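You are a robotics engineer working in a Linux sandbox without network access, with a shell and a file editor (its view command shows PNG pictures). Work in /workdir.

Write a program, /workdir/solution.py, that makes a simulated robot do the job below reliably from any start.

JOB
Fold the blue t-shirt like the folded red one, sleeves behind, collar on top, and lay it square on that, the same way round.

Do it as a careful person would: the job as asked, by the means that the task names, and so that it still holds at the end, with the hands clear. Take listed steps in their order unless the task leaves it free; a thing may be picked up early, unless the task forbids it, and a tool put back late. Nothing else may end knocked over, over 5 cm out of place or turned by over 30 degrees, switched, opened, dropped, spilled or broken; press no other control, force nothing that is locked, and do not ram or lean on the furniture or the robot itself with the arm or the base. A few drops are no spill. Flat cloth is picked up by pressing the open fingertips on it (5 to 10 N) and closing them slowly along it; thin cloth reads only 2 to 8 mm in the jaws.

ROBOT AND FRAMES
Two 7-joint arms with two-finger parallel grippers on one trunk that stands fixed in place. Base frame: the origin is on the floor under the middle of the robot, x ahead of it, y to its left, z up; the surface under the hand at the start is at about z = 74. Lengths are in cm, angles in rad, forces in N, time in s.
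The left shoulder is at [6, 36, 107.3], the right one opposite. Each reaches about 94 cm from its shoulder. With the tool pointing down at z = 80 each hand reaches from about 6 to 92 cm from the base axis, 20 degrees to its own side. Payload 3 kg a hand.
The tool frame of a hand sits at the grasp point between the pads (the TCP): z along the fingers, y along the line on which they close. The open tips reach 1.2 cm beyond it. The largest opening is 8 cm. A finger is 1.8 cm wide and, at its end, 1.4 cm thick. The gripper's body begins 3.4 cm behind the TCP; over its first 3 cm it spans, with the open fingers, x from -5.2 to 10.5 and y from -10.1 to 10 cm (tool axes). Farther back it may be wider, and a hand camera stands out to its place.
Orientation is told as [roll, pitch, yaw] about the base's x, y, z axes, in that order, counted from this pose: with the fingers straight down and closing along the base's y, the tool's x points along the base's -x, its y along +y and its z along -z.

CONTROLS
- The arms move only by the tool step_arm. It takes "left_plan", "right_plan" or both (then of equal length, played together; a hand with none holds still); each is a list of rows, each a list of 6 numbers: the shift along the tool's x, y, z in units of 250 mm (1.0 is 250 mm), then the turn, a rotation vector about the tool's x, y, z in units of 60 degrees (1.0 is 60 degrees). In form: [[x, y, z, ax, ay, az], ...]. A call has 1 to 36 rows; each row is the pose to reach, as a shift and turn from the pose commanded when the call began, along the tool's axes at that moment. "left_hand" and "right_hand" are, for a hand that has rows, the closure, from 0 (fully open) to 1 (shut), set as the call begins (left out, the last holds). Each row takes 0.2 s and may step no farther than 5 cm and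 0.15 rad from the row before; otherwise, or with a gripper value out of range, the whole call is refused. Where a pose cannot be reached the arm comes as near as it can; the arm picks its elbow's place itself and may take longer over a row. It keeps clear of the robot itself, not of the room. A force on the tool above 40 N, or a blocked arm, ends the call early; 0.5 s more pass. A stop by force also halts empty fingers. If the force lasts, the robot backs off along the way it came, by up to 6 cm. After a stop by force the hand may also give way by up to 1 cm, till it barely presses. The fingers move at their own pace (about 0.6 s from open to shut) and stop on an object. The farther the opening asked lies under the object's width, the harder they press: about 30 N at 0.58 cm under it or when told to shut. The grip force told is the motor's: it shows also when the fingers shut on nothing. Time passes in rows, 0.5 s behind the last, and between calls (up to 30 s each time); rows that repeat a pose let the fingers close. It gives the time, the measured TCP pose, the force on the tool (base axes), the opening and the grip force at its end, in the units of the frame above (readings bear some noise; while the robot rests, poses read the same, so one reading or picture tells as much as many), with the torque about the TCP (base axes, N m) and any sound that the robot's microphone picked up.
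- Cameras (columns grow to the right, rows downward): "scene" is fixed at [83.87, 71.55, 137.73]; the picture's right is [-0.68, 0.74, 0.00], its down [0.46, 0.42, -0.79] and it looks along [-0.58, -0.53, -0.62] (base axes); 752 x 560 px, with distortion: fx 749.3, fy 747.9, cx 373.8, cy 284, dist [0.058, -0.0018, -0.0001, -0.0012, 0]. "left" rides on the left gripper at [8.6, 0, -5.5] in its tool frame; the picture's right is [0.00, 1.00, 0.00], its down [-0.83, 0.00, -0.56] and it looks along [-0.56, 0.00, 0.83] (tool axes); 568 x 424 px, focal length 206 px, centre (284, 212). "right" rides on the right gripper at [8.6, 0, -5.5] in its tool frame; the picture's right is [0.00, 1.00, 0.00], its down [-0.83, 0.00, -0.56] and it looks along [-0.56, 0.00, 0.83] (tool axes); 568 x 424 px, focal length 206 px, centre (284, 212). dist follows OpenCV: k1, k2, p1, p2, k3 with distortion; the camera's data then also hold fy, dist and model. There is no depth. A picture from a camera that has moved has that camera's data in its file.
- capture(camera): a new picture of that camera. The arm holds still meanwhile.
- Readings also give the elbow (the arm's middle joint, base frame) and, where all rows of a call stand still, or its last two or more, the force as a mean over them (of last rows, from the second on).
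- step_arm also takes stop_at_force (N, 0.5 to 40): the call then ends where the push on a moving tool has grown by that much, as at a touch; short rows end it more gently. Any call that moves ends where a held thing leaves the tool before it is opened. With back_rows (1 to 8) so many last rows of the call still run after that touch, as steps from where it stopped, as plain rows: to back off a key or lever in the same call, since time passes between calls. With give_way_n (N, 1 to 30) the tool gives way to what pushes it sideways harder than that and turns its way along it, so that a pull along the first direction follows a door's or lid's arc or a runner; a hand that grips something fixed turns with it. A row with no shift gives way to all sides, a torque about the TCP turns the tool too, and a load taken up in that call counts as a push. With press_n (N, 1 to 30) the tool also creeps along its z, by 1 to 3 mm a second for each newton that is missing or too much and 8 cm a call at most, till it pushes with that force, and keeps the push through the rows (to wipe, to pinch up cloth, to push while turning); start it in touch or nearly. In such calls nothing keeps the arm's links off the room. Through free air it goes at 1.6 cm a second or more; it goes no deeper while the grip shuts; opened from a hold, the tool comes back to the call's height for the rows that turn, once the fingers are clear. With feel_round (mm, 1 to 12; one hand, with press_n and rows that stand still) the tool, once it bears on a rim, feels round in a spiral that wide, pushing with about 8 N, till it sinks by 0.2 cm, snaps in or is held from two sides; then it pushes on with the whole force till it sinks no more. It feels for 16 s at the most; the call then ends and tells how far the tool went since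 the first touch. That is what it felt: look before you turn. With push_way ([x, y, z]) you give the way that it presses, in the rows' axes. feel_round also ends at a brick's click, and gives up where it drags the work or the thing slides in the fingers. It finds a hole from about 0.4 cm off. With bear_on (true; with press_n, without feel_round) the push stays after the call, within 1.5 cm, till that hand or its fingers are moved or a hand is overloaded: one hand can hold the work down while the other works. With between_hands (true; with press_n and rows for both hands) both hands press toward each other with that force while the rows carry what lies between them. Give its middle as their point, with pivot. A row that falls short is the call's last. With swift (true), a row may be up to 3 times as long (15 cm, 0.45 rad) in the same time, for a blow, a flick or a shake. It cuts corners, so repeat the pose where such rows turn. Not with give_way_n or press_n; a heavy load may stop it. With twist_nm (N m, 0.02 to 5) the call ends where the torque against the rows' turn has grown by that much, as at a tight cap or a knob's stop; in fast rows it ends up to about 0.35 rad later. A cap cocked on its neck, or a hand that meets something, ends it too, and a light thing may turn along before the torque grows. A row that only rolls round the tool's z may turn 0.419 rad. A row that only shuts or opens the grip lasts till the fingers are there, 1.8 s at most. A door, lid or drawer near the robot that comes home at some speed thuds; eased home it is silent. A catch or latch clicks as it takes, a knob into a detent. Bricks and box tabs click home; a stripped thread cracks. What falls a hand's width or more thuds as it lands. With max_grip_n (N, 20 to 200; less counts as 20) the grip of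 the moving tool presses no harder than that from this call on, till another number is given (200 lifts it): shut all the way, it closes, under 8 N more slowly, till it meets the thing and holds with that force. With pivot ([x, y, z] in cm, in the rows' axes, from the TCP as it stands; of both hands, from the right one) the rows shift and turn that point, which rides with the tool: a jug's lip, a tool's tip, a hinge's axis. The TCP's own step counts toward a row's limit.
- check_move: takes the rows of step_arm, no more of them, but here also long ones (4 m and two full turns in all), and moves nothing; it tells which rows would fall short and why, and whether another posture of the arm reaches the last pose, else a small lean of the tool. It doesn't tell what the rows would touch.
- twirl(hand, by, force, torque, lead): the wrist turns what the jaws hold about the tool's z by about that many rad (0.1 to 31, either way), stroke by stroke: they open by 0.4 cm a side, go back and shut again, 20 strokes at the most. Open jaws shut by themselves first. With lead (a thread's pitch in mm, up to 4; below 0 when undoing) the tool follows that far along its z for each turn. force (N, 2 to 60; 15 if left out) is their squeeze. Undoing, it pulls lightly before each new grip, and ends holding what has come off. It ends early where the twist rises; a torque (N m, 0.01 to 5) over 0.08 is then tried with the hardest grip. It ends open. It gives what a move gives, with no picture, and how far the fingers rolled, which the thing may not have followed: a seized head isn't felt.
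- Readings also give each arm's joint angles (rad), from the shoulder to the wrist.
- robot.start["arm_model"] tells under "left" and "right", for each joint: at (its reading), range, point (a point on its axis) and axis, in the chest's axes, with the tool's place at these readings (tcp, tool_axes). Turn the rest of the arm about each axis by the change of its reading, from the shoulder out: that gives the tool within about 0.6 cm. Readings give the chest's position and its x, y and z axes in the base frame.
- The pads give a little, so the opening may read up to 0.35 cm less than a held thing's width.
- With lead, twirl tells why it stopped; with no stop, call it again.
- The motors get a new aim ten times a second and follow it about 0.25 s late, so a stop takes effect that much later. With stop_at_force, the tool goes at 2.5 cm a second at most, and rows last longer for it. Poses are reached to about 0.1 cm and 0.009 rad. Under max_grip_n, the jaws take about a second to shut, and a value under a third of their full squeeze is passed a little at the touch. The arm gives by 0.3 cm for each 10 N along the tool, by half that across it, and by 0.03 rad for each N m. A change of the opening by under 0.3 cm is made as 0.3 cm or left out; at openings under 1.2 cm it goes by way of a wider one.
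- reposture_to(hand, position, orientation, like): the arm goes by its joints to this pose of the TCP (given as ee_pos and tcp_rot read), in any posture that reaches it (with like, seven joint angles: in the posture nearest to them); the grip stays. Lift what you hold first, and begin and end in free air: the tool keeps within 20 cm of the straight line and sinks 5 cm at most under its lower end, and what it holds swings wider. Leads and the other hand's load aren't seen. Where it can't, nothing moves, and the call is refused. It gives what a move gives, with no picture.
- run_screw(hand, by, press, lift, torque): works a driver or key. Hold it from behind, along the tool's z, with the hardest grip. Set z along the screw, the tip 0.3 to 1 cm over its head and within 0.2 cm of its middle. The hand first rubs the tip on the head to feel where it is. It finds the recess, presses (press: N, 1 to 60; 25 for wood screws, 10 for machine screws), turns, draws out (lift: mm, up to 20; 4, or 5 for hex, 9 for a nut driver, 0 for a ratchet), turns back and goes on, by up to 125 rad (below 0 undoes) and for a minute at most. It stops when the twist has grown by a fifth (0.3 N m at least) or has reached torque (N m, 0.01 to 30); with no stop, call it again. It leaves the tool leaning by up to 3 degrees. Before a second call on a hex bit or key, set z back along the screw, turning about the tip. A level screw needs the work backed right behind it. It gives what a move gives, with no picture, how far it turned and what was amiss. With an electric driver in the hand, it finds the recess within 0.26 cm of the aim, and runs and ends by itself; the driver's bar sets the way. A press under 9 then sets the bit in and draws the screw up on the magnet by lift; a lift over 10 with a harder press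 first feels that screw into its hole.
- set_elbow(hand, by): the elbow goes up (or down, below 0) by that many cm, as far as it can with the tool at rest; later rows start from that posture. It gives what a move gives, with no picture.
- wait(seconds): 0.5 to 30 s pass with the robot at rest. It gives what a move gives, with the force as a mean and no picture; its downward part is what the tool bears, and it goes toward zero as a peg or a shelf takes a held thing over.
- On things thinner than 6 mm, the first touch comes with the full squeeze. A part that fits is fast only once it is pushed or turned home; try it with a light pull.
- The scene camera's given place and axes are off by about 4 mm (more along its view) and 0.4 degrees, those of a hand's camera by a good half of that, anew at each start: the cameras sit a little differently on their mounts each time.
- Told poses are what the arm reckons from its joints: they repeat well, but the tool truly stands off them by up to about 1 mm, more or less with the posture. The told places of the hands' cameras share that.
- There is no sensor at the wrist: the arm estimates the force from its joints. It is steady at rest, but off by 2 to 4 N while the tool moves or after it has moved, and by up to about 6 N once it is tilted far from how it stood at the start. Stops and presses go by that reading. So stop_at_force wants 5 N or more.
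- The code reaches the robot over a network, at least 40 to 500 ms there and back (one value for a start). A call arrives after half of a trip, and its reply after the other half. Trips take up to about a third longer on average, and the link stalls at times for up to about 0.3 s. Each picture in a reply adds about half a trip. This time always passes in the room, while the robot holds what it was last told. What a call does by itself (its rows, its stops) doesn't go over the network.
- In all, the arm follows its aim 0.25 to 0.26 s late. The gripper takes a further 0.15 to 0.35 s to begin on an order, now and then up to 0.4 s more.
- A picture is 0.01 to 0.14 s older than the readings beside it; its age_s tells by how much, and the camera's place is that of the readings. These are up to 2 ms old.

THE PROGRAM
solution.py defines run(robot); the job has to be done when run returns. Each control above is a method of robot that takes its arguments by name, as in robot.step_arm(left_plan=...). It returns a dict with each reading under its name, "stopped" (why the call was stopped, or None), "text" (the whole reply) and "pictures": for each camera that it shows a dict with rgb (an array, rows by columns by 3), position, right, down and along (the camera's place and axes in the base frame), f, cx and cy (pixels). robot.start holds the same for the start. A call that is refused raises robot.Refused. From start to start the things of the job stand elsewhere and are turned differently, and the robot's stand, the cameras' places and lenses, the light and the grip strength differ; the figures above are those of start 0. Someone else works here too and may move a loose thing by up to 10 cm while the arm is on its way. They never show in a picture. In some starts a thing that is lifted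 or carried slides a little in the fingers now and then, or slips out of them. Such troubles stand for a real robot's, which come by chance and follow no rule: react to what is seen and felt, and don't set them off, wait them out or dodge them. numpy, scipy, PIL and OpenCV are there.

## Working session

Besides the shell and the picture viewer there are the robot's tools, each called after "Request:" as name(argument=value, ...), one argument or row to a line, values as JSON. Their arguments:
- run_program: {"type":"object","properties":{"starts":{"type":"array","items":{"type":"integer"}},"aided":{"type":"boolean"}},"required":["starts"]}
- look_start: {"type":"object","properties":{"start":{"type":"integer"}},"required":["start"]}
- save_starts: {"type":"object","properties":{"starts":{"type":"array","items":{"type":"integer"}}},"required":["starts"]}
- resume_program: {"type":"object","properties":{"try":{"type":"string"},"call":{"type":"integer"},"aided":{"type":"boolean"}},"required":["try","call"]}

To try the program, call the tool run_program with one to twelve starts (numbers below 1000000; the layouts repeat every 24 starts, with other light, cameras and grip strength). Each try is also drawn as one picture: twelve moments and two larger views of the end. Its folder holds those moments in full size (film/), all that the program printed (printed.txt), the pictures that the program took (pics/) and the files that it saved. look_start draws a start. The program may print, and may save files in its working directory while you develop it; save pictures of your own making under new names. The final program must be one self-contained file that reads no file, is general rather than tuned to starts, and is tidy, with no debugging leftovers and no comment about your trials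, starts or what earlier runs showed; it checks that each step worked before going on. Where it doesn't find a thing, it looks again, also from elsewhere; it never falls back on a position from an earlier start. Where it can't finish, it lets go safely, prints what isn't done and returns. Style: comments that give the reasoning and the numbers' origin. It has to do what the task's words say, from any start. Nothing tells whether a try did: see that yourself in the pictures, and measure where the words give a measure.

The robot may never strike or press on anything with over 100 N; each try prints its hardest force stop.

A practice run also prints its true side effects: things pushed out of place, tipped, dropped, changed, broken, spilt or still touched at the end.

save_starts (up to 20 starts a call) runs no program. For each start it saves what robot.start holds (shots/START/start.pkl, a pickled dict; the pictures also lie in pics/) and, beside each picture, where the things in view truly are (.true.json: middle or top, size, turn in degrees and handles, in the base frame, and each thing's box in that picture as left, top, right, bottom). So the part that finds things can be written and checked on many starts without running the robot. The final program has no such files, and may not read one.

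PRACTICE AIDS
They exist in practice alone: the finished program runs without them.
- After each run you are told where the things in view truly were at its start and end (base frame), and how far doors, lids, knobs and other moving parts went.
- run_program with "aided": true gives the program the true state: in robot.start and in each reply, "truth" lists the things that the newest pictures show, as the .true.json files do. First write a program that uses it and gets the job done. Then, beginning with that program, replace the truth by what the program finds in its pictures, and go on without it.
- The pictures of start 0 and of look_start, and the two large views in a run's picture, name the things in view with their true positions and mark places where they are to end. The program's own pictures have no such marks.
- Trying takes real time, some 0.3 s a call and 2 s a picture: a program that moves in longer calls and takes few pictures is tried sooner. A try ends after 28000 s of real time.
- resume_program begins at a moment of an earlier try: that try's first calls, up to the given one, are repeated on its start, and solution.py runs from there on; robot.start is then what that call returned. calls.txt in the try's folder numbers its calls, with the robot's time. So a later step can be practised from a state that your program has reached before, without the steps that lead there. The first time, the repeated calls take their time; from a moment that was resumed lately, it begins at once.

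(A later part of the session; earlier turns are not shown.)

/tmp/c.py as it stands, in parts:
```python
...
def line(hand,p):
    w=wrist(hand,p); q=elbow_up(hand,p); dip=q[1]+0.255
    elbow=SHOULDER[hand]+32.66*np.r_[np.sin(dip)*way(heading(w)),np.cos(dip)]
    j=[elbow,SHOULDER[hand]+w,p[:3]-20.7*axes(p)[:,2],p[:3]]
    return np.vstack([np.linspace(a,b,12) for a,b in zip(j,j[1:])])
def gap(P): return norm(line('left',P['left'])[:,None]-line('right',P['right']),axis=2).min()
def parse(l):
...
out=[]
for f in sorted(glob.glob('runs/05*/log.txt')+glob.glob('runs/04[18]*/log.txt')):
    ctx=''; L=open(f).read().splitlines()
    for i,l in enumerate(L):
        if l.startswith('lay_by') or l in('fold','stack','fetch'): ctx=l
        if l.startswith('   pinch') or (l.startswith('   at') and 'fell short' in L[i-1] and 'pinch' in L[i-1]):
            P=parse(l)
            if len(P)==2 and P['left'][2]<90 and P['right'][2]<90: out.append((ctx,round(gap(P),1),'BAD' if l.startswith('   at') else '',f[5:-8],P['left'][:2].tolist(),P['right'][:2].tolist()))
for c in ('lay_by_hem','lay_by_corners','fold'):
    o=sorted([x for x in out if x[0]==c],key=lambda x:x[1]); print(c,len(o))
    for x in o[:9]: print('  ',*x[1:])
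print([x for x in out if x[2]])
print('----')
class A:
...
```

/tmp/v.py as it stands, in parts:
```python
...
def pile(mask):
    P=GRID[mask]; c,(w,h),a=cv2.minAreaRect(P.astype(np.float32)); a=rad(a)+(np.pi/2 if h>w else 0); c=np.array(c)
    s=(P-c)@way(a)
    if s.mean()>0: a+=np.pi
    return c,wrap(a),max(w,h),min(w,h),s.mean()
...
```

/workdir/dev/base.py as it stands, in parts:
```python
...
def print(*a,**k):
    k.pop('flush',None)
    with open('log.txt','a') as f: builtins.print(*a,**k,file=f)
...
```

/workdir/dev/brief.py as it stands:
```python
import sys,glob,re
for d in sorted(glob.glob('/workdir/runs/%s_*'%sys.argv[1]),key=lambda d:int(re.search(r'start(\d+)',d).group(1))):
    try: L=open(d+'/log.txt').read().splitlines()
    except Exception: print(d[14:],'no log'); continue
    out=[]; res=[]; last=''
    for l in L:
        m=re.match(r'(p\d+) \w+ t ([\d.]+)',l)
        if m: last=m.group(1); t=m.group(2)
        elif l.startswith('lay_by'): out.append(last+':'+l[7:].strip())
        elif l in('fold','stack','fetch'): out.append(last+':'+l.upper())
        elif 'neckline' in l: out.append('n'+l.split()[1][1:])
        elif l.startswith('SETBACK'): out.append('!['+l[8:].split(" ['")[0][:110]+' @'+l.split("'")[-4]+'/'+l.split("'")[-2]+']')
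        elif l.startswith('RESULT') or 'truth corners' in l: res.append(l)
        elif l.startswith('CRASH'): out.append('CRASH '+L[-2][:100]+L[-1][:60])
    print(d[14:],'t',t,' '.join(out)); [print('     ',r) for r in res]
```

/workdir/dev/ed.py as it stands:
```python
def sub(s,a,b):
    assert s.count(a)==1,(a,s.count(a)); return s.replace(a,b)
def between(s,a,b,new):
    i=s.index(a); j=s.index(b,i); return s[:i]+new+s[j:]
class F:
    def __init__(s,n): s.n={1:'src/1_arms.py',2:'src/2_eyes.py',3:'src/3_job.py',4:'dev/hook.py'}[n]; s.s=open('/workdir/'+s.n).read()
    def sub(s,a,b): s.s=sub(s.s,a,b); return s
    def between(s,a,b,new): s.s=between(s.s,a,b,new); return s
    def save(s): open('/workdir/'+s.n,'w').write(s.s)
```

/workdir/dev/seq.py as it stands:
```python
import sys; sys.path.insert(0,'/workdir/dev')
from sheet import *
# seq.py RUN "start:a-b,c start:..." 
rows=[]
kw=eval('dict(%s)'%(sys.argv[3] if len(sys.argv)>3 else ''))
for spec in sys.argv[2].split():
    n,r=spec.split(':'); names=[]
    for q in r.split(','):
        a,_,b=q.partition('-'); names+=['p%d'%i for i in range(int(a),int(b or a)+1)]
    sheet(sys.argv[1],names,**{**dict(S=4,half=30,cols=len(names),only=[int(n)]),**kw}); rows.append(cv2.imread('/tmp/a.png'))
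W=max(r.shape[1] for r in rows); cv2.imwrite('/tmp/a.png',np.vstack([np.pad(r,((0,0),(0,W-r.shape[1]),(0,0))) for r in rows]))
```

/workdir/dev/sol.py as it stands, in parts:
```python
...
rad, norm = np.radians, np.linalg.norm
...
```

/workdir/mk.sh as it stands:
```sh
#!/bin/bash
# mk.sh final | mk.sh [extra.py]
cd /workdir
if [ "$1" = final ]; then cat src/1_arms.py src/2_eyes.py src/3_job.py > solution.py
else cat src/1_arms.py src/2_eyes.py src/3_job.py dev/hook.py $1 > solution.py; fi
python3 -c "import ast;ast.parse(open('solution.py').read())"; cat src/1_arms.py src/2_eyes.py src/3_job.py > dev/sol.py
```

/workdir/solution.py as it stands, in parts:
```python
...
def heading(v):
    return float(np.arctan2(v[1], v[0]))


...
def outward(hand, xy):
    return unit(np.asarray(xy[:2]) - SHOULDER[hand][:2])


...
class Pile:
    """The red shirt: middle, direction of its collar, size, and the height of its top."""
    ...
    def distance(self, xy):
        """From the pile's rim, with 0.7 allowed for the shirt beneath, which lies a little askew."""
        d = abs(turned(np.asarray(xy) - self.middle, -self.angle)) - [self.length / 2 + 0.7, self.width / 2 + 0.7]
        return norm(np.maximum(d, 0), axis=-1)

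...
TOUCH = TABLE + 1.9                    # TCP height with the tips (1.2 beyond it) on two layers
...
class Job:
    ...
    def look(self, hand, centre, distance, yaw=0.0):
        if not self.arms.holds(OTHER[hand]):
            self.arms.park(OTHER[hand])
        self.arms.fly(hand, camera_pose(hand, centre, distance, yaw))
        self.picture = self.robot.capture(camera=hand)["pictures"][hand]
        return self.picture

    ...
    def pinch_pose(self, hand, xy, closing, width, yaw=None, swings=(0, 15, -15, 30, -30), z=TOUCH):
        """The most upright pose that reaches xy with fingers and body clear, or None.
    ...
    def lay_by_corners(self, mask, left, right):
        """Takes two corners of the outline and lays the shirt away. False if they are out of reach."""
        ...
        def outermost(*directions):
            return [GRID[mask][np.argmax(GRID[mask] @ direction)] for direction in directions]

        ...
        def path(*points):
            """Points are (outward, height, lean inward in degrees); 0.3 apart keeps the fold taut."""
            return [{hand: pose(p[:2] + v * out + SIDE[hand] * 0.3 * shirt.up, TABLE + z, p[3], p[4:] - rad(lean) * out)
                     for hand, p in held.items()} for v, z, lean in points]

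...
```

Request:
run_program(
  starts=[144,123,141,135,121,124,130,139,142,127,122,143],
  aided=true,
)

```text
start 144: the program ran to its end; ended at 1214 s after 488 calls; force stops 0; side effects: wash tee is still touched; picture: runs/063_start144/film.png
truly, at the start (base frame, cm): blue t-shirt middle [57.7, 33.6, 76.8], its own corners (two of the hem, then the upper outer ends) [[53.1, 31.4, 74.2], [56.1, 36.7, 74.2], [52.7, 39.4, 75.0], [57.9, 26.7, 74.1]], the middle of its top edge [63.9, 34.5, 75.5], 20% lying open; folded red t-shirt middle [63.0, -2.3, 77.1], turned -63.0 degrees; folded cream t-shirt middle [63.7, -1.9, 75.0], turned -65.0 degrees
truly, at the end (base frame, cm): blue t-shirt middle [46.7, 22.8, 76.8], its own corners (two of the hem, then the upper outer ends) [[59.7, 38.7, 85.7], [50.8, 26.2, 74.3], [39.6, 14.8, 74.1], [40.4, 20.6, 75.1]], the middle of its top edge [44.9, 7.5, 74.8], 29% lying open; small power bank middle [38.8, -48.0, 75.1], turned -85.0 degrees; ink cartridge box middle [52.8, -47.0, 76.4], turned -6.0 degrees; travel mouse middle [46.8, -58.5, 75.6], turned -98.0 degrees; webcam box middle [59.8, -57.5, 76.5], turned -84.0 degrees; folded cream t-shirt middle [63.5, -2.3, 75.0], turned -66.0 degrees; folded red t-shirt middle [62.4, -4.4, 77.1], turned -66.0 degrees
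Setback: forced strip rejection
Setback: an arm fell short
Setback: the shirt did not come to lie flat
Setback: an arm fell short

start 123: the program ran to its end; ended at 1037 s after 474 calls; force stops 0; side effects: none; picture: runs/063_start123/film.png
truly, at the start (base frame, cm): blue t-shirt middle [63.0, 0.7, 76.8], its own corners (two of the hem, then the upper outer ends) [[60.0, -3.5, 74.2], [60.0, 2.7, 74.2], [55.8, 3.4, 75.0], [66.5, -5.2, 74.1]], the middle of its top edge [67.9, 4.5, 75.5], 21% lying open; folded red t-shirt middle [58.6, -35.4, 77.1], turned -109.0 degrees; folded cream t-shirt middle [59.5, -35.1, 75.0], turned -112.0 degrees
truly, at the end (base frame, cm): blue t-shirt middle [58.2, -34.7, 79.4], its own corners (two of the hem, then the upper outer ends) [[68.1, -34.8, 79.4], [64.6, -39.3, 78.8], [63.3, -37.3, 78.9], [62.9, -38.5, 79.8]], the middle of its top edge [68.9, -38.0, 78.3], 29% lying open; folded red t-shirt middle [58.6, -35.4, 77.1], turned -109.0 degrees; folded cream t-shirt middle [59.5, -35.1, 75.0], turned -112.0 degrees
Setback: stopped in row 4 (right hand): the held thing left the tool; the commanded pose is now the measured one
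Setback: forced strip rejection
Setback: an arm fell short
Setback: stopped in row 3 (left hand): the held thing left the tool; the commanded pose is now the measured one
Done: the blue shirt lies folded on the red one.

start 141: the program ran to its end; ended at 524 s after 235 calls; force stops 0; side effects: none; picture: runs/063_start141/film.png
truly, at the start (base frame, cm): blue t-shirt middle [64.7, 4.1, 76.8], its own corners (two of the hem, then the upper outer ends) [[60.4, 1.3, 74.2], [62.8, 7.0, 74.2], [59.1, 9.3, 75.0], [65.8, -2.7, 74.1]], the middle of its top edge [70.8, 5.7, 75.5], 20% lying open; folded red t-shirt middle [69.5, -20.1, 77.1], turned -110.0 degrees; folded cream t-shirt middle [70.4, -19.9, 75.0], turned -112.0 degrees
truly, at the end (base frame, cm): blue t-shirt middle [68.7, -19.4, 79.5], its own corners (two of the hem, then the upper outer ends) [[76.9, -17.1, 79.0], [73.8, -27.5, 78.3], [72.8, -19.4, 79.3], [72.6, -21.0, 80.4]], the middle of its top edge [80.5, -22.7, 78.3], 30% lying open; folded red t-shirt middle [69.5, -20.1, 77.1], turned -110.0 degrees; folded cream t-shirt middle [70.4, -19.9, 75.0], turned -112.0 degrees
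Setback: forced strip rejection
Done: the blue shirt lies folded on the red one.

start 135: the program ran to its end; ended at 844 s after 329 calls; force stops 0; side effects: none; picture: runs/063_start135/film.png
truly, at the start (base frame, cm): blue t-shirt middle [66.2, 9.2, 76.8], its own corners (two of the hem, then the upper outer ends) [[64.1, 4.5, 74.2], [63.0, 10.6, 74.2], [58.7, 10.4, 75.0], [70.9, 4.1, 74.1]], the middle of its top edge [70.4, 13.9, 75.5], 20% lying open; folded red t-shirt middle [55.9, -23.1, 77.1], turned -64.0 degrees; folded cream t-shirt middle [56.6, -22.6, 75.0], turned -66.0 degrees
truly, at the end (base frame, cm): blue t-shirt middle [54.9, -23.9, 79.5], its own corners (two of the hem, then the upper outer ends) [[60.3, -15.8, 80.4], [62.7, -24.0, 79.0], [58.3, -18.5, 79.5], [59.9, -24.0, 80.3]], the middle of its top edge [65.4, -19.4, 78.3], 28% lying open; folded red t-shirt middle [55.9, -23.1, 77.1], turned -64.0 degrees; folded cream t-shirt middle [56.6, -22.6, 75.0], turned -66.0 degrees
Setback: forced strip rejection
Done: the blue shirt lies folded on the red one.

start 121: the program ran to its end; ended at 1224 s after 524 calls; force stops 0; side effects: none; picture: runs/063_start121/film.png
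truly, at the start (base frame, cm): blue t-shirt middle [60.5, 14.6, 76.8], its own corners (two of the hem, then the upper outer ends) [[57.2, 10.6, 74.2], [57.8, 16.8, 74.2], [53.6, 17.8, 75.0], [63.6, 8.4, 74.1]], the middle of its top edge [65.8, 17.9, 75.5], 20% lying open; folded red t-shirt middle [63.4, -27.6, 77.1], turned -103.0 degrees; folded cream t-shirt middle [64.3, -27.7, 75.0], turned -105.0 degrees
truly, at the end (base frame, cm): blue t-shirt middle [65.7, 16.5, 74.6], its own corners (two of the hem, then the upper outer ends) [[45.9, 31.9, 74.6], [45.0, 1.3, 74.3], [74.9, -2.3, 74.1], [76.7, 34.0, 74.1]], the middle of its top edge [85.6, 15.3, 74.2], 87% lying open; folded red t-shirt middle [63.3, -27.6, 77.1], turned -103.0 degrees; folded cream t-shirt middle [64.3, -27.7, 75.0], turned -105.0 degrees
The shirt has to be done again: forced
Setback: the shirt did not come to lie flat
The shirt has to be done again: its size differs from the pile's

start 124: the program ran to its end; ended at 899 s after 400 calls; force stops 0; side effects: none; picture: runs/063_start124/film.png
truly, at the start (base frame, cm): blue t-shirt middle [68.9, -3.3, 76.8], its own corners (two of the hem, then the upper outer ends) [[64.5, -6.0, 74.2], [67.0, -0.4, 74.2], [63.4, 2.0, 75.0], [69.8, -10.1, 74.1]], the middle of its top edge [75.0, -1.9, 75.5], 21% lying open; folded red t-shirt middle [60.8, -30.1, 77.1], turned -68.0 degrees; folded cream t-shirt middle [61.6, -29.3, 75.0], turned -71.0 degrees
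truly, at the end (base frame, cm): blue t-shirt middle [60.0, -30.0, 79.5], its own corners (two of the hem, then the upper outer ends) [[67.2, -25.3, 79.5], [68.2, -29.9, 79.9], [63.0, -24.0, 79.7], [64.2, -31.4, 79.9]], the middle of its top edge [69.1, -25.3, 78.4], 27% lying open; folded red t-shirt middle [60.8, -30.1, 77.1], turned -68.0 degrees; folded cream t-shirt middle [61.6, -29.3, 75.0], turned -71.0 degrees
The shirt has to be done again: forced
Setback: the shirt hangs by its middle
Done: the blue shirt lies folded on the red one.

start 130: the program ran to its end; ended at 724 s after 324 calls; force stops 0; side effects: none; picture: runs/063_start130/film.png
truly, at the start (base frame, cm): blue t-shirt middle [66.2, 1.9, 76.8], its own corners (two of the hem, then the upper outer ends) [[61.7, -0.5, 74.2], [64.5, 4.9, 74.2], [61.0, 7.5, 75.0], [66.7, -5.0, 74.1]], the middle of its top edge [72.4, 3.0, 75.5], 20% lying open; folded red t-shirt middle [53.5, -25.6, 77.1], turned -63.0 degrees; folded cream t-shirt middle [54.2, -25.2, 75.0], turned -65.0 degrees
truly, at the end (base frame, cm): blue t-shirt middle [52.3, -25.2, 79.5], its own corners (two of the hem, then the upper outer ends) [[57.7, -20.8, 79.3], [58.6, -23.2, 78.8], [56.8, -22.9, 78.6], [59.2, -24.6, 80.3]], the middle of its top edge [62.5, -19.7, 79.0], 29% lying open; folded red t-shirt middle [53.5, -25.6, 77.1], turned -63.0 degrees; folded cream t-shirt middle [54.2, -25.2, 75.0], turned -65.0 degrees
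The shirt has to be done again: forced
Done: the blue shirt lies folded on the red one.

start 139: the program ran to its end; ended at 830 s after 323 calls; force stops 0; side effects: none; picture: runs/063_start139/film.png
truly, at the start (base frame, cm): blue t-shirt middle [60.0, -2.8, 76.8], its own corners (two of the hem, then the upper outer ends) [[56.2, -6.3, 74.2], [57.5, -0.3, 74.2], [53.5, 1.2, 75.0], [62.3, -9.3, 74.1]], the middle of its top edge [65.6, -0.1, 75.5], 20% lying open; folded red t-shirt middle [49.9, -36.1, 77.1], turned -79.0 degrees; folded cream t-shirt middle [51.0, -34.9, 75.0], turned -82.0 degrees
truly, at the end (base frame, cm): blue t-shirt middle [49.4, -35.8, 79.5], its own corners (two of the hem, then the upper outer ends) [[54.1, -33.1, 78.9], [55.0, -34.5, 79.4], [53.4, -31.3, 79.4], [53.8, -37.5, 79.8]], the middle of its top edge [60.9, -33.6, 79.1], 28% lying open; folded red t-shirt middle [49.9, -36.2, 77.1], turned -79.0 degrees; folded cream t-shirt middle [51.0, -34.9, 75.0], turned -82.0 degrees
The shirt has to be done again: forced
Done: the blue shirt lies folded on the red one.

start 142: the program ran to its end; ended at 741 s after 331 calls; force stops 0; side effects: none; picture: runs/063_start142/film.png
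truly, at the start (base frame, cm): blue t-shirt middle [61.9, -2.4, 76.8], its own corners (two of the hem, then the upper outer ends) [[57.4, -5.0, 74.2], [60.1, 0.6, 74.2], [56.5, 3.0, 75.0], [62.7, -9.3, 74.1]], the middle of its top edge [68.0, -1.1, 75.5], 20% lying open; folded red t-shirt middle [50.1, -32.8, 77.1], turned -89.0 degrees; folded cream t-shirt middle [51.1, -32.4, 75.0], turned -91.0 degrees
truly, at the end (base frame, cm): blue t-shirt middle [49.2, -32.9, 79.5], its own corners (two of the hem, then the upper outer ends) [[57.5, -31.4, 79.1], [56.5, -35.9, 79.2], [53.0, -32.3, 79.3], [52.0, -34.7, 80.0]], the middle of its top edge [60.1, -32.9, 79.0], 27% lying open; folded red t-shirt middle [50.1, -32.8, 77.1], turned -89.0 degrees; folded cream t-shirt middle [51.1, -32.4, 75.0], turned -91.0 degrees
The shirt has to be done again: forced
Setback: the shirt hangs by its middle
Done: the blue shirt lies folded on the red one.

start 127: the program ran to its end; ended at 689 s after 317 calls; force stops 0; side effects: none; picture: runs/063_start127/film.png
truly, at the start (base frame, cm): blue t-shirt middle [66.7, -0.3, 76.8], its own corners (two of the hem, then the upper outer ends) [[62.9, -3.8, 74.2], [64.2, 2.2, 74.2], [60.2, 3.7, 75.0], [69.0, -6.8, 74.1]], the middle of its top edge [72.3, 2.4, 75.5], 20% lying open; folded red t-shirt middle [65.9, -38.1, 77.1], turned -88.0 degrees; folded cream t-shirt middle [66.9, -37.6, 75.0], turned -90.0 degrees
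truly, at the end (base frame, cm): blue t-shirt middle [65.2, -37.7, 79.4], its own corners (two of the hem, then the upper outer ends) [[74.5, -34.4, 79.0], [73.7, -41.3, 79.0], [70.4, -36.8, 78.7], [70.0, -40.3, 80.7]], the middle of its top edge [77.0, -37.6, 78.8], 28% lying open; folded red t-shirt middle [65.9, -38.1, 77.1], turned -88.0 degrees; folded cream t-shirt middle [66.9, -37.6, 75.0], turned -90.0 degrees
The shirt has to be done again: forced
Setback: the shirt hangs by its middle
Setback: the left hand has no cloth in it
Done: the blue shirt lies folded on the red one.

start 122: the program ran to its end; ended at 349 s after 170 calls; force stops 0; side effects: none; picture: runs/063_start122/film.png
truly, at the start (base frame, cm): blue t-shirt middle [61.5, 13.4, 76.8], its own corners (two of the hem, then the upper outer ends) [[56.7, 11.5, 74.2], [60.1, 16.7, 74.2], [56.8, 19.5, 75.0], [61.3, 6.6, 74.1]], the middle of its top edge [67.7, 14.0, 75.5], 20% lying open; folded red t-shirt middle [65.1, -17.5, 77.1], turned -119.0 degrees; folded cream t-shirt middle [66.0, -17.2, 75.0], turned -122.0 degrees
truly, at the end (base frame, cm): blue t-shirt middle [65.4, -17.6, 79.3], its own corners (two of the hem, then the upper outer ends) [[74.2, -19.4, 79.3], [69.3, -26.5, 78.5], [69.3, -19.2, 79.8], [68.6, -21.4, 79.5]], the middle of its top edge [75.6, -22.7, 78.0], 29% lying open; folded red t-shirt middle [65.1, -17.5, 77.1], turned -119.0 degrees; folded cream t-shirt middle [66.0, -17.2, 75.0], turned -122.0 degrees; ink cartridge box middle [52.8, -67.0, 76.4], turned -6.0 degrees; small power bank middle [38.8, -68.0, 75.1], turned -85.0 degrees
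Setback: the right hand has no cloth in it
Done: the blue shirt lies folded on the red one.

start 143: the program ran to its end; ended at 1084 s after 468 calls; force stops 0; side effects: none; picture: runs/063_start143/film.png
truly, at the start (base frame, cm): blue t-shirt middle [72.4, 11.5, 76.8], its own corners (two of the hem, then the upper outer ends) [[67.6, 9.7, 74.2], [71.1, 14.7, 74.2], [67.9, 17.7, 75.0], [72.0, 4.6, 74.1]], the middle of its top edge [78.6, 11.8, 75.5], 20% lying open; folded red t-shirt middle [78.7, -26.3, 77.1], turned -87.0 degrees; folded cream t-shirt middle [79.9, -25.8, 75.0], turned -89.0 degrees
truly, at the end (base frame, cm): blue t-shirt middle [77.9, -26.4, 79.5], its own corners (two of the hem, then the upper outer ends) [[86.9, -24.8, 78.9], [84.6, -26.9, 79.1], [82.7, -26.2, 79.5], [82.3, -29.6, 81.0]], the middle of its top edge [89.7, -25.9, 78.3], 28% lying open
Setback: the right hand has no cloth in it
Setback: the strip is not straight and even
Setback: an arm fell short
Setback: an arm fell short
Done: the blue shirt lies folded on the red one.
```

```bash
cd /workdir; python3 dev/brief.py 063 | grep -v "truth corners" | awk '/^063/{print; next} {print substr($0,1,150)}' | sed 's/corners/C/g; s/:hem/:H/g; s/ends/E/g; s/the commanded pose is now the measured one//' | cut -c1-800
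```

```text
063_start121 t 1195.0 p4:E p7:C p8:H n.189 p10:FOLD p12:STACK n.169 p16:FETCH p19:E p23:E p26:C p27:C p28:C p29:C p30:C p31:C p33:E p37:E p40:H ![the shirt did not come to lie flat @run/spread] n.044 p42:H p42:E p45:H n.180 p47:FOLD p49:STACK n.183 p53:FETCH p56:E p59:C p60:C p61:C p62:C p63:H CRASH RuntimeError: time limit
      RESULT [] u -11.99 12.55 v -9.22 10.25 w [17.9, 18.8, 19.1] fill 0.89 red 0.0
      RESULT ["its size differs from the pile's"] u -12.3 11.59 v -10.71 10.66 w [18.4, 20.3, 21.2] fill 0.88 red 0.0
063_start122 t 340.2 p4:FETCH ![the right hand has no cloth in it @pinch/check_hold] p6:E p9:C p10:C p11:H n.151 p13:FOLD p15:STACK n.170 n.174
      RESULT [] u -10.8 11.85 v -9.41 10.49 w [17.6, 18.8, 19.6] fill 0.9 red 0.0
      RESULT [] u -10.89 11.85 v -9.51 10.39 w [17.8, 19.0, 19.7] fill 0.9 red 0.0
063_start123 t 1028.1 p4:E p7:H n.175 p9:FOLD ![stopped in row 4 (right hand): the held thing left the tool;  @fold_under/go] p12:E p15:C p15:H p15:H p16:C n.182 p18:FOLD ![forced strip rejection @run/_fold] p23:E p26:C p26:H p26:H ![an arm fell short @pinch/go] p27:C p27:H p27:H p28:C p30:E p33:C p34:C p35:H n.037 p37:H p37:E ![stopped in row 3 (left hand): the held thing left the tool; the commanded pose is now the measured one @hang/go] p41:E p44:H n.034 p46:H p46:E p49:H n.180 p51:FOLD p53:STACK n.167 n.170
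      RESULT [] u -11.71 11.46 v -8.93 10.44 w [18.2, 19.3, 19.1] fill 0.92 red 0.0
      RESULT [] u -11.71 11.46 v -9.25 10.44 w [18.7, 19.4, 19.4] fill 0.92 red 0.0
063_start124 t 890.3 p4:E p7:C p8:H n.191 p10:FOLD p12:STACK n.148 p16:FETCH p19:E ![the shirt hangs by its middle @spread/lay_by_E] p22:E p25:C p26:C p27:C p28:C p29:C p30:C p31:C p32:H n.033 p34:E p37:H n.188 p39:FOLD p41:STACK n.164 n.165
      RESULT [] u -11.96 11.67 v -9.59 10.0 w [17.3, 18.7, 19.4] fill 0.89 red 0.0
      RESULT [] u -11.73 11.21 v -9.08 9.96 w [16.6, 18.3, 19.0] fill 0.88 red 0.0
      RESULT [] u -11.87 11.44 v -9.08 10.0 w [17.2, 18.8, 19.0] fill 0.89 red 0.0
063_start127 t 680.1 p4:E p7:H n.167 p9:FOLD p11:STACK n.150 p15:FETCH p18:E ![the shirt hangs by its middle @spread/lay_by_E] p21:E ![the left hand has no cloth in it @pinch/check_hold] p23:E p26:C p27:C p28:H p28:C p29:H p30:C n.189 p32:FOLD p34:STACK n.146 n.168
      RESULT [] u -11.03 11.65 v -9.95 9.38 w [16.6, 18.5, 19.3] fill 0.9 red 0.0
      RESULT [] u -11.78 11.43 v -8.63 9.47 w [17.6, 18.0, 17.8] fill 0.93 red 0.0
      RESULT [] u -11.53 11.67 v -8.64 9.6 w [17.8, 18.0, 18.1] fill 0.93 red 0.0
063_start130 t 715.0 p4:E p7:H n.192 p9:FOLD p11:STACK n.187 p15:FETCH p18:E p21:C p22:H p23:C n.042 p25:H p25:E p28:C p29:H p30:C n.179 p32:FOLD p34:STACK n.179 n.189
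      RESULT [] u -12.31 12.13 v -9.38 10.1 w [18.1, 19.0, 19.2] fill 0.91 red 0.0
      RESULT [] u -12.25 11.64 v -8.44 10.25 w [17.6, 18.1, 18.3] fill 0.91 red 0.0
      RESULT [] u -12.25 11.89 v -8.43 10.35 w [17.8, 18.4, 18.6] fill 0.92 red 0.0
063_start135 t 832.0 p4:E p7:H n.173 p9:FOLD ![forced strip rejection @run/_fold] p14:E p17:C p18:C p18:H p19:C p21:E p24:C p25:C p26:H n.022 p28:H p28:E p31:H n.184 p33:FOLD p35:STACK n.157 n.180
      RESULT [] u -12.64 10.72 v -9.95 9.06 w [17.4, 18.9, 18.8] fill 0.91 red 0.0
      RESULT [] u -12.53 10.72 v -10.29 9.28 w [17.7, 19.2, 19.2] fill 0.9 red 0.0
063_start139 t 818.4 p4:E p7:H n.185 p9:FOLD p11:STACK n.179 p15:FETCH p18:E p21:C p22:C p24:E p27:C p28:C p29:C p30:H n.181 p32:FOLD p34:STACK n.178 n.178
      RESULT [] u -11.69 11.84 v -8.66 9.18 w [17.0, 17.4, 17.7] fill 0.9 red 0.0
      RESULT [] u -11.5 11.99 v -8.63 9.3 w [16.2, 17.6, 17.8] fill 0.92 red 0.0
      RESULT [] u -11.58 11.99 v -8.58 9.33 w [16.5, 17.6, 17.8] fill 0.93 red 0.0
063_start141 t 514.7 p4:E p8:H n.180 p10:FOLD ![forced strip rejection @run/_fold] p15:E p18:H p19:C p20:C p20:H p20:H n.117 p22:FOLD p24:STACK n.165 n.160
      RESULT [] u -12.38 12.29 v -10.0 10.24 w [18.4, 19.8, 19.6] fill 0.89 red 0.0
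      RESULT [] u -12.54 12.29 v -10.16 10.24 w [18.9, 20.0, 20.0] fill 0.89 red 0.0
063_start142 t 732.5 p4:E p7:H n.175 p9:FOLD p11:STACK n.163 p15:FETCH p18:E ![the shirt hangs by its middle @spread/lay_by_E] p21:E p24:C p25:C p26:H p27:C n.030 p29:H p29:E p32:H n.161 p34:FOLD p36:STACK n.170 n.173
      RESULT [] u -12.02 11.23 v -9.38 9.12 w [17.2, 18.2, 17.8] fill 0.91 red 0.0
      RESULT [] u -11.77 11.18 v -9.42 9.3 w [17.3, 17.8, 17.8] fill 0.89 red 0.0
      RESULT [] u -11.77 11.43 v -9.42 9.3 w [17.6, 17.6, 17.8] fill 0.88 red 0.0
063_start143 t 1072.5 p4:FETCH ![the right hand has no cloth in it @pinch/check_hold] p6:E p9:C p10:C p10:H p10:H p10:C p11:H p12:C p13:C p14:C p15:H n.036 p17:H p17:E p20:C p21:H n.183 p23:FOLD ![the strip is not straight and even @run/fold] p29:E p32:C p33:C p33:H p33:H ![an arm fell short @pinch/go] p34:C p34:H p34:H ![an arm fell short @pinch/go] p36:E p39:H n.044 p41:H p41:E p44:H n.166 p46:FOLD p48:STACK n.101 n.137
      RESULT [] u -10.93 11.64 v -8.98 8.96 w [17.6, 17.6, 17.8] fill 0.92 red 0.0
      RESULT [] u -11.29 11.65 v -9.2 9.23 w [18.3, 17.8, 18.1] fill 0.92 red 0.0
063_start144 t 1193.0 p4:E p7:H n.170 p9:FOLD ![forced strip rejection @run/_fold] p14:E ![an arm fell short @fly/go] p16:E p19:C p20:H p21:C p22:C p23:C p24:C p25:C p26:C p28:E p31:C p32:C ![the shirt did not come to lie flat @run/spread] p33:C p34:C p35:C p36:E p39:H p39:C p39:H p39:H p39:C p40:C p42:E p45:C p46:C p47:H n.034 p49:H p49:E ![an arm fell short @fly/go] p51:E CRASH RuntimeError: time limit
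```

```bash
cd /workdir && grep -B2 -A1 "SETBACK.*\(fell short\|blocked\|left the tool\)" runs/063_start*/log.txt | sed 's/runs.063_start//; s/.log.txt//' | grep -v "lay_by_hem$" | cut -c1-250; grep -A2 "^fetch" runs/063_start1{22,43}/log.txt | cut -c1-200; python3 dev/seq.py 063 "121:26-32,59-63 124:25-32 144:19-27,31-35" "S=3,half=34"
```

```text
123-fold
123-   pinch L[80.1, 8.1, 75.7] y-2 l[17, -1] w0.35 R[48.6, 9.4, 75.7] y-2 l[19, -1] w0.86
123:SETBACK stopped in row 4 (right hand): the held thing left the tool; the commanded pose is now the measured one ['fold', '_fold_under', 'fold_under', 'go']
123-   at L[80.5, 13.0, 82.2] y-1 l[17, 0] w0.35 R[48.3, 14.1, 82.6] y-1 l[19, -1] w0.00 elbow [34.48, 26.19, 119.89] F [-0.3, -1.3, -1.5] [0.4, -0.4, 0.3]
--
123:SETBACK an arm fell short ['lay_by_hem', 'take_two', 'pinch', 'go']
123-   at L[57.4, 4.3, 81.0] y-69 l[0, 0] w3.98 R[78.0, -4.8, 81.0] y200 l[4, 1] w4.02 elbow [26.71, 23.91, 129.5] F [-1.5, 1.0, -0.2] [-0.7, -1.1, 1.2]
--
123-   trailed_tip [62.6, -1.9] dist 30.33
123-   pinch L[38.1, 16.2, 84.4] y-2 l[-5, 3] w0.59 R[62.6, -1.8, 75.6] y57 l[0, 0] w0.39
123:SETBACK stopped in row 3 (left hand): the held thing left the tool; the commanded pose is now the measured one ['lay_by_ends', 'lay_away', 'hang', 'go']
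123-   at L[44.1, 37.5, 112.0] y-50 l[0, 0] w0.00 R[44.2, -5.4, 111.8] y30 l[0, 0] w0.35 elbow [-3.51, 37.51, 138.49] F [0.9, -1.7, -1.5] [0.5, -0.6, -0.5]
--
143:SETBACK an arm fell short ['lay_by_hem', 'take_two', 'pinch', 'go']
143-   at L[55.8, 5.8, 81.3] y-50 l[0, 0] w3.94 R[81.7, 1.3, 80.9] y218 l[20, 16] w3.97 elbow [25.8, 24.81, 130.78] F [-2.2, -1.1, 0.1] [-1.7, 1.0, 0.2]
--
143:SETBACK an arm fell short ['lay_by_hem', 'take_two', 'pinch', 'go']
143-   at L[55.6, 5.6, 81.3] y-51 l[0, 0] w3.94 R[81.7, 1.4, 81.0] y218 l[20, 16] w3.97 elbow [25.7, 24.71, 130.79] F [0.1, -1.0, -1.1] [-1.6, 0.4, 0.4]
--
144-trail_line
144-   REFUSED right [46.8, 20.0, 106.6] [54.0, -7.1, -9.7] L[59.9, 38.8, 86.8] y-135 l[0, 0] w0.33 R[42.0, -36.0, 106.0] y0 l[0, 0] w4.96
144:SETBACK an arm fell short ['trailed_tip', '_look', 'fly', 'go']
144-   at L[59.9, 38.8, 86.8] y-135 l[0, 0] w0.33 R[46.6, 17.9, 106.6] y52 l[-7, -9] w4.96 elbow [23.41, 32.51, 134.71] F [1.3, -0.3, -0.3] [0.1, 1.2, -0.9]
--
144-trail_line
144-   REFUSED right [46.8, 20.0, 106.6] [54.0, -7.1, -9.7] L[59.8, 38.9, 86.7] y-95 l[0, 0] w0.33 R[42.0, -36.0, 106.0] y0 l[0, 0] w4.00
144:SETBACK an arm fell short ['trailed_tip', '_look', 'fly', 'go']
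144-   at L[59.8, 38.9, 86.7] y-95 l[0, 0] w0.33 R[46.6, 18.0, 106.5] y52 l[-7, -9] w4.00 elbow [23.39, 32.61, 134.81] F [0.6, -1.6, -1.6] [1.8, 0.7, -0.3]
runs/063_start122/log.txt:fetch
runs/063_start122/log.txt-   LOST L[42.0, 40.7, 106.0] y0 l[0, 0] w8.00 R[61.7, 2.5, 80.7] y62 l[0, 0] w0.00
runs/063_start122/log.txt-SETBACK the right hand has no cloth in it ['fetch', 'pinch', 'check_hold']
--
runs/063_start143/log.txt:fetch
runs/063_start143/log.txt-   LOST L[42.0, 36.0, 106.0] y0 l[0, 0] w8.00 R[75.2, 1.0, 80.5] y93 l[0, 2] w0.00
runs/063_start143/log.txt-SETBACK the right hand has no cloth in it ['fetch', 'pinch', 'check_hold']
```

View /tmp/a.png

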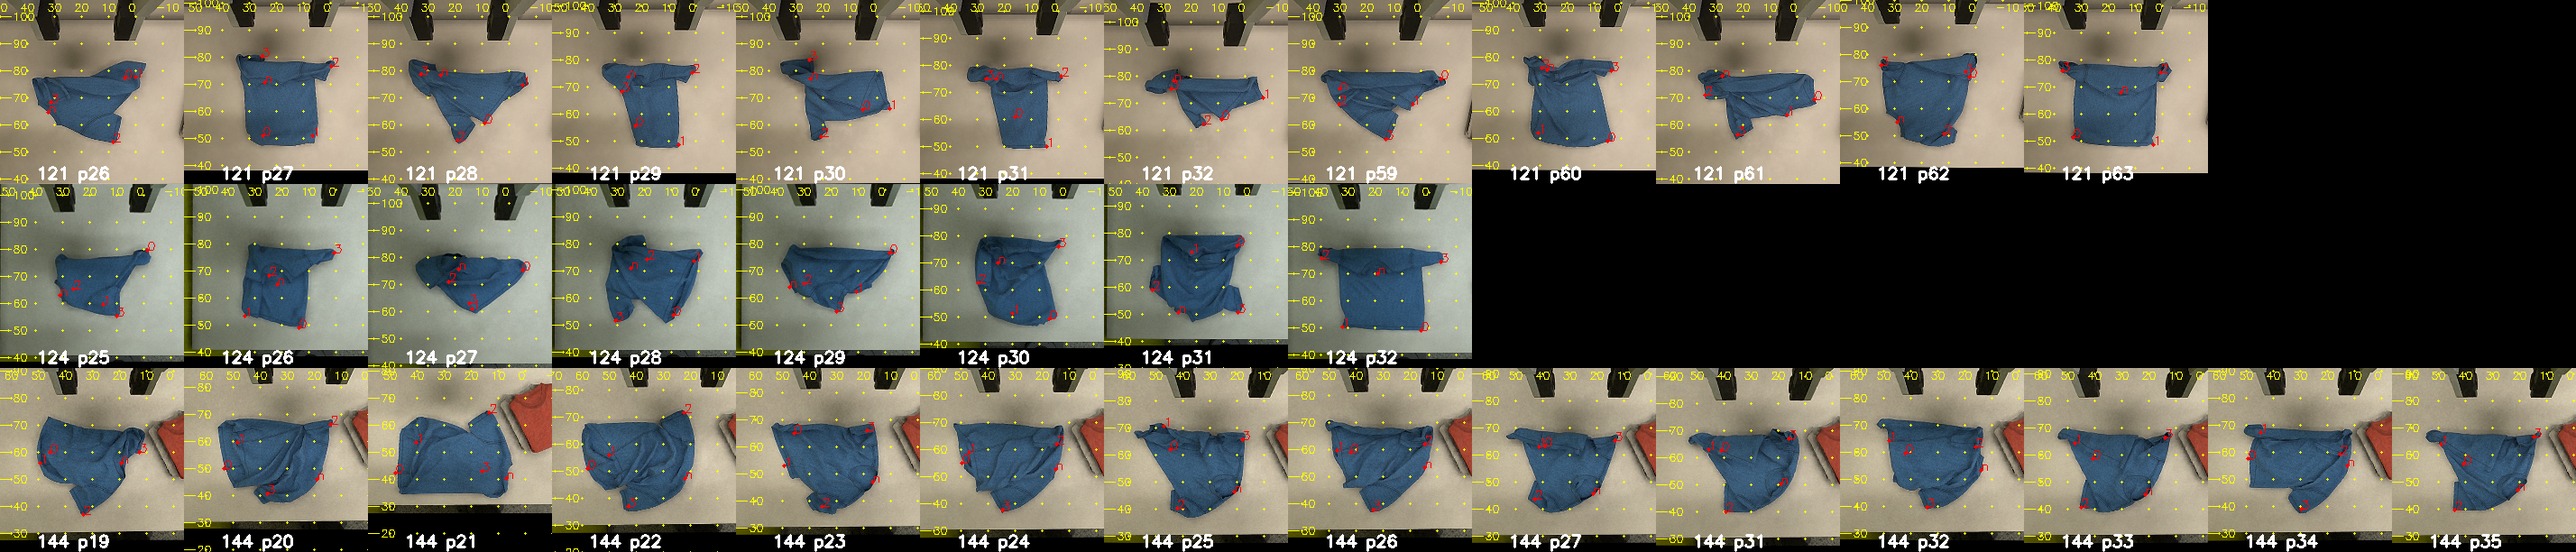

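```bash
cd /workdir && python3 - <<'EOF'
import re
s=open('/tmp/c.py').read().split("print('----')")[0]
s=s.replace("def gap(P): return norm(line('left',P['left'])[:,None]-line('right',P['right']),axis=2).min()",
"def gap(P): return norm(line('left',P['left'])[12:24,None]-line('right',P['right'])[12:24],axis=2).min()\ndef gap2(P): return norm(line('left',P['left'])[:,None]-line('right',P['right']),axis=2).min()")
s=s.replace("glob.glob('runs/05*/log.txt')","glob.glob('runs/0[56]*/log.txt')").replace("f[5:-8],","f[5:-8],round(gap2(P),1),").replace("o[:9]","o[:16]").replace("print([x for x in out if x[2]])","[print(*x) for x in out if x[2]]").replace(",'fold')",")").replace("in('fold','stack'","in('fold','stack'")
exec(s)
EOF
```

```text
lay_by_hem 245
   15.1  055_start41 9.6 [77.7, 6.1] [51.5, 4.9]
   15.1  060_start106 11.2 [76.0, 3.6] [51.0, 0.2]
   15.3  063_start123 14.8 [58.9, 3.9] [77.6, -3.8]
   16.0 BAD 059_start69 8.5 [74.8, -4.0] [49.7, 3.8]
   16.4  057_start54 14.7 [77.0, 4.0] [53.7, -1.2]
   16.5  057_start63 14.3 [77.2, 5.6] [53.5, 0.9]
   16.7  048_start1 12.1 [77.0, 4.6] [51.0, 1.4]
   16.8  048_start0 16.6 [57.8, 28.8] [41.5, 15.0]
   16.8 BAD 059_start71 16.4 [82.9, 3.1] [59.1, -6.2]
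   16.9 BAD 059_start71 16.4 [82.9, 3.1] [59.0, -6.2]
   17.1  060_start107 14.3 [50.7, 4.9] [77.5, 5.0]
   17.1 BAD 063_start123 16.5 [57.4, 4.3] [78.0, -4.8]
   17.3  041_start20 12.8 [76.8, 4.4] [50.9, 1.9]
   17.3  061_start118 13.8 [76.3, 2.2] [50.4, 0.6]
   17.4 BAD 048_start23 15.7 [82.7, 2.6] [55.9, -4.0]
   17.5  063_start123 14.4 [51.6, 1.8] [76.2, -1.1]
lay_by_corners 242
   15.4  057_start63 14.7 [76.5, 32.7] [61.0, 19.2]
   16.4  050_start18 15.6 [75.1, 35.4] [59.5, 20.6]
   16.5  048_start18 15.0 [78.2, 33.2] [60.8, 19.7]
   16.5  060_start112 15.4 [78.4, 31.3] [61.8, 17.6]
   16.9  053_start25 16.1 [76.9, 33.0] [60.5, 18.3]
   16.9  057_start54 15.8 [76.6, 31.1] [59.5, 17.2]
   17.0  048_start23 14.6 [87.0, 27.9] [65.2, 18.6]
   17.0  056_start50 16.0 [71.5, 38.2] [54.8, 22.9]
   17.1  048_start7 16.4 [76.6, 30.7] [60.0, 16.1]
   17.3  053_start44 16.4 [76.4, 36.1] [60.4, 21.1]
   17.4  048_start1 16.7 [76.4, 34.3] [60.3, 18.7]
   17.4  055_start41 16.2 [76.0, 33.7] [58.4, 19.0]
   17.4  063_start122 15.8 [73.1, 40.0] [55.1, 24.7]
   17.5  055_start39 16.4 [77.8, 31.7] [60.8, 17.0]
   17.6  041_start2 16.6 [71.2, 40.9] [55.6, 25.1]
   17.6  061_start111 16.2 [76.2, 35.1] [58.5, 20.2]
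lay_by_hem 18.0 BAD 048_start23 16.8 [83.0, 2.9] [55.9, -5.7]
lay_by_hem 17.4 BAD 048_start23 15.7 [82.7, 2.6] [55.9, -4.0]
lay_by_hem 18.3 BAD 048_start23 17.1 [82.8, 2.6] [55.9, -5.8]
lay_by_hem 18.1 BAD 048_start23 16.7 [83.0, 2.9] [55.7, -5.5]
lay_by_hem 16.0 BAD 059_start69 8.5 [74.8, -4.0] [49.7, 3.8]
lay_by_hem 16.9 BAD 059_start71 16.4 [82.9, 3.1] [59.0, -6.2]
lay_by_hem 16.8 BAD 059_start71 16.4 [82.9, 3.1] [59.1, -6.2]
lay_by_hem 18.4 BAD 060_start107 14.8 [50.1, 4.0] [78.3, 3.9]
lay_by_hem 17.1 BAD 063_start123 16.5 [57.4, 4.3] [78.0, -4.8]
lay_by_hem 18.3 BAD 063_start143 16.7 [55.8, 5.8] [81.7, 1.3]
lay_by_hem 18.2 BAD 063_start143 16.5 [55.6, 5.6] [81.7, 1.4]
```

```bash
cd /workdir && cat > /tmp/e.py <<'EOF'
import sys; sys.path.insert(0,'/workdir/dev')
from ed import F
f=F(3)
f.sub('''        left, apex, right = outermost((0.3, 1), (-1, 0), (0.3, -1))
        return self.lay_by_corners(mask, *((apex, right) if 2 * apex[1] - left[1] - right[1] > 14 else (left, apex)))
''','''        # Such guesses can go round in a circle, so the fourth takes the other pair and is the last.
        left, apex, right = outermost((0.3, 1), (-1, 0), (0.3, -1))
        on_the_right = (2 * apex[1] - left[1] - right[1] > 14) != (self.lays == 4)
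        return self.lays <= 4 and self.lay_by_corners(mask, *((apex, right) if on_the_right else (left, apex)))
''')
f.sub('''        picture = self.look("right", end, 40, heading(outward("right", end)))
''','''        picture = self.look("right", end - (0, 5), 40, heading(outward("right", end)))  # clear of the left arm
''')
f.sub('''        p = self.pinch_pose("right", xy, self.pile.up, 5.0, swings=(0, 45, -45, 90), z=Pile.top + 3.5)
''','''        z = TOUCH + 0.8 if self.pile.distance(xy) > 1 else Pile.top + 3.5
        p = self.pinch_pose("right", xy, self.pile.up, 5.0, swings=(0, 45, -45, 90), z=z)
''')
f.save()
EOF
python3 /tmp/e.py && ./mk.sh final && awk 'length>120{print FILENAME":"FNR": "length}' src/*.py; sed -n '/def lay_further/,/def collar_shows/p' solution.py; cp solution.py /tmp/final_v2.py
```

```text
    def lay_further(self, mask, after_hem):
        """The next lay for a shirt that is spread but not yet flat. False if none can be made."""
        def outermost(*directions):
            return [GRID[mask][np.argmax(GRID[mask] @ direction)] for direction in directions]

        # A hem that curls keeps its curl when it is pinched again; hung from the sleeves it falls straight.
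        if after_hem:
            return self.lay_by_corners(mask, *outermost((0.7, 1), (0.7, -1)))
        hem = find_hem(self.picture, mask, FLAT) if area(mask) > 620 else None  # the open shirt covers 1400
        xs, ys = GRID[mask].T
        if not hem and area(mask) > 850 and 26 < np.ptp(ys[abs(xs - xs.min() - 7) < 0.5]) < 36:
            hem = (*outermost((-1, 0.8), (-1, -0.8)), way(0))  # as broad as the hem, with a corner turned in
        if hem:
            (right, left), up = sorted(hem[:2], key=lambda corner: corner @ (0.5, 1)), hem[2]
            along = unit(left - right)
            # A lay by the hem that turns the shirt over leaves the hem turned up; the sleeves are better then.
            if along @ across(up) > 0 and self.lay_by_hem(left, right, up):
                return True
            if (self.lay_by_corners(mask, *outermost(0.7 * up + along, 0.7 * up - along))
                    or self.lay_by_hem(left, right, up) or self.lay_by_hem(right, left, up)):
                return True
        # Held by a sleeve and the opposite hem corner, the shirt comes to lie as a triangle. Its apex
        # and the end farther from it are both sleeves, or the two corners of one side.
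        # Such guesses can go round in a circle, so the fourth takes the other pair and is the last.
        left, apex, right = outermost((0.3, 1), (-1, 0), (0.3, -1))
        on_the_right = (2 * apex[1] - left[1] - right[1] > 14) != (self.lays == 4)
        return self.lays <= 4 and self.lay_by_corners(mask, *((apex, right) if on_the_right else (left, apex)))

    def trail_line(self):
        """Where the hanging end is to land, and the heading from the left hand's last place to there."""
        shoulder = SHOULDER["left"][:2]
        for line in rad(np.arange(-32, -17)):  # straight toward the shoulder, passing the pile with 11 to spare
            if self.pile.distance(shoulder + np.outer(np.arange(40, 85, 2), way(line))).min() > 11:
                return shoulder + 74 * way(line), line
        return self.hem + (11, -10), rad(-125)  # the pile is in the way: from in front of it to the far left

    def trailed_tip(self, end, line):
        """A place 2 inside the far end of the shirt that the left hand trails."""
        picture = self.look("right", end - (0, 5), 40, heading(outward("right", end)))  # clear of the left arm
        points = GRID[blue_mask(picture, FLAT)]
        if len(points) < 60 * CELLS ** 2:
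            raise Setback("the trailed shirt was not seen")
        tip = points[np.argmax(points @ way(line - rad(25)))]
        return tip + 2 * unit(points[norm(points - tip, axis=1) < 5].mean(0) - tip)

    def lay_by_ends(self, places):
        """The left hand shakes the shirt out and trails it; the right one takes the far end.

        False if none of the places, each a point and the way outward, is in the left hand's reach.
        """
        arms, swings = self.arms, (0, 20, -20, 40, -40, 60, -60, 90)
        choices = [(self.pinch_pose("left", xy, out, 4.4, swings=swings, z=TOUCH + 0.8), out) for xy, out in places]
        choices = [choice for choice in choices if choice[0] is not None]
        if not choices:
            return False
        p, out = choices[self.misses % len(choices)]
        self.misses += 1
        self.hover({"left": p})
        self.pinch({"left": p}, 4.4)
        self.lays = self.misses = 0
        end, line = self.trail_line()
        # Of the two like yaws, the one with the camera's housing out of the right hand's way.
        yaw = free_yaw("left", end - 18 * way(line), wrap(p[3] + line - rad(60) - heading(out), line, np.pi))

        def trail(*path):
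            return [{"left": pose(end + r * way(line), TABLE + z, yaw)} for r, z in path]

        # At 54 the longest diagonal hangs free; two jerks shake out what is caught in itself.
        arms.go(arms.now(["left"], z=16), *trail((-4, 54)))
        arms.go(*trail((-4, 44), (-4, 56), (-4, 44), (-4, 56)), speed=62, rest=3)
        arms.go(*trail((0, 48), (10, 47), (6, 40), (-10, 24), (-26, 13)), speed=20)
        self.check_hold(["left"])
        # By a corner the shirt trails 30 or more. A shorter bundle must not come near the table's edge.
        if norm(self.trailed_tip(end, line) - arms.at["left"][:2]) < 25:
            raise Setback("the shirt hangs by its middle")
        to_edge = (end[0] - self.edge) / max(np.cos(line), 0.1)
        arms.go(*trail((-min(37, to_edge + 2), 11)), speed=20)
        for _ in range(4):
            self.check_hold(["left"])
            p = self.pinch_pose("right", self.trailed_tip(end, line), way(line), 4.4, swings=swings, z=TOUCH + 0.5)
            if p is not None:
                break
            arms.go(arms.now(["left"], z=9))  # this draws the far end nearer
        else:
            raise Setback("the shirt's end is out of reach")
        self.hover({"right": p})
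        self.pinch({"right": p}, 4.4)
        self.lay_away({"left": rad(-50), "right": rad(30)})
        return True

    def fetch(self, mask):
        """The right hand carries the shirt to the folding place. False if it cannot be pinched.

        It is taken where it covers the pile, if it does, and straight up, so as not to drag the pile.
        """
        arms, inner = self.arms, opened(mask, 3.0)
        if not inner.any():
            return False
        inner = GRID[inner]
        xy = inner[np.argmin(norm(inner - GRID[mask].mean(0), axis=1) + 9 * self.pile.distance(inner))]
        z = TOUCH + 0.8 if self.pile.distance(xy) > 1 else Pile.top + 3.5
        p = self.pinch_pose("right", xy, self.pile.up, 5.0, swings=(0, 45, -45, 90), z=z)
        if p is None:
            return False
        self.hover({"right": p})
        self.pinch({"right": p}, 5.0)
        arms.go(arms.now(["right"], z=32), speed=14)
        arms.go(*[{"right": pose(self.hem + (x, -4), TABLE + z, p[3])} for x, z in ((22, 40), (14, 7))])
        self.let_go({"right": np.zeros(2)})
        self.find_pile(self.pile.middle)
        return True

    def collar_shows(self, hand, top, up, z):
```

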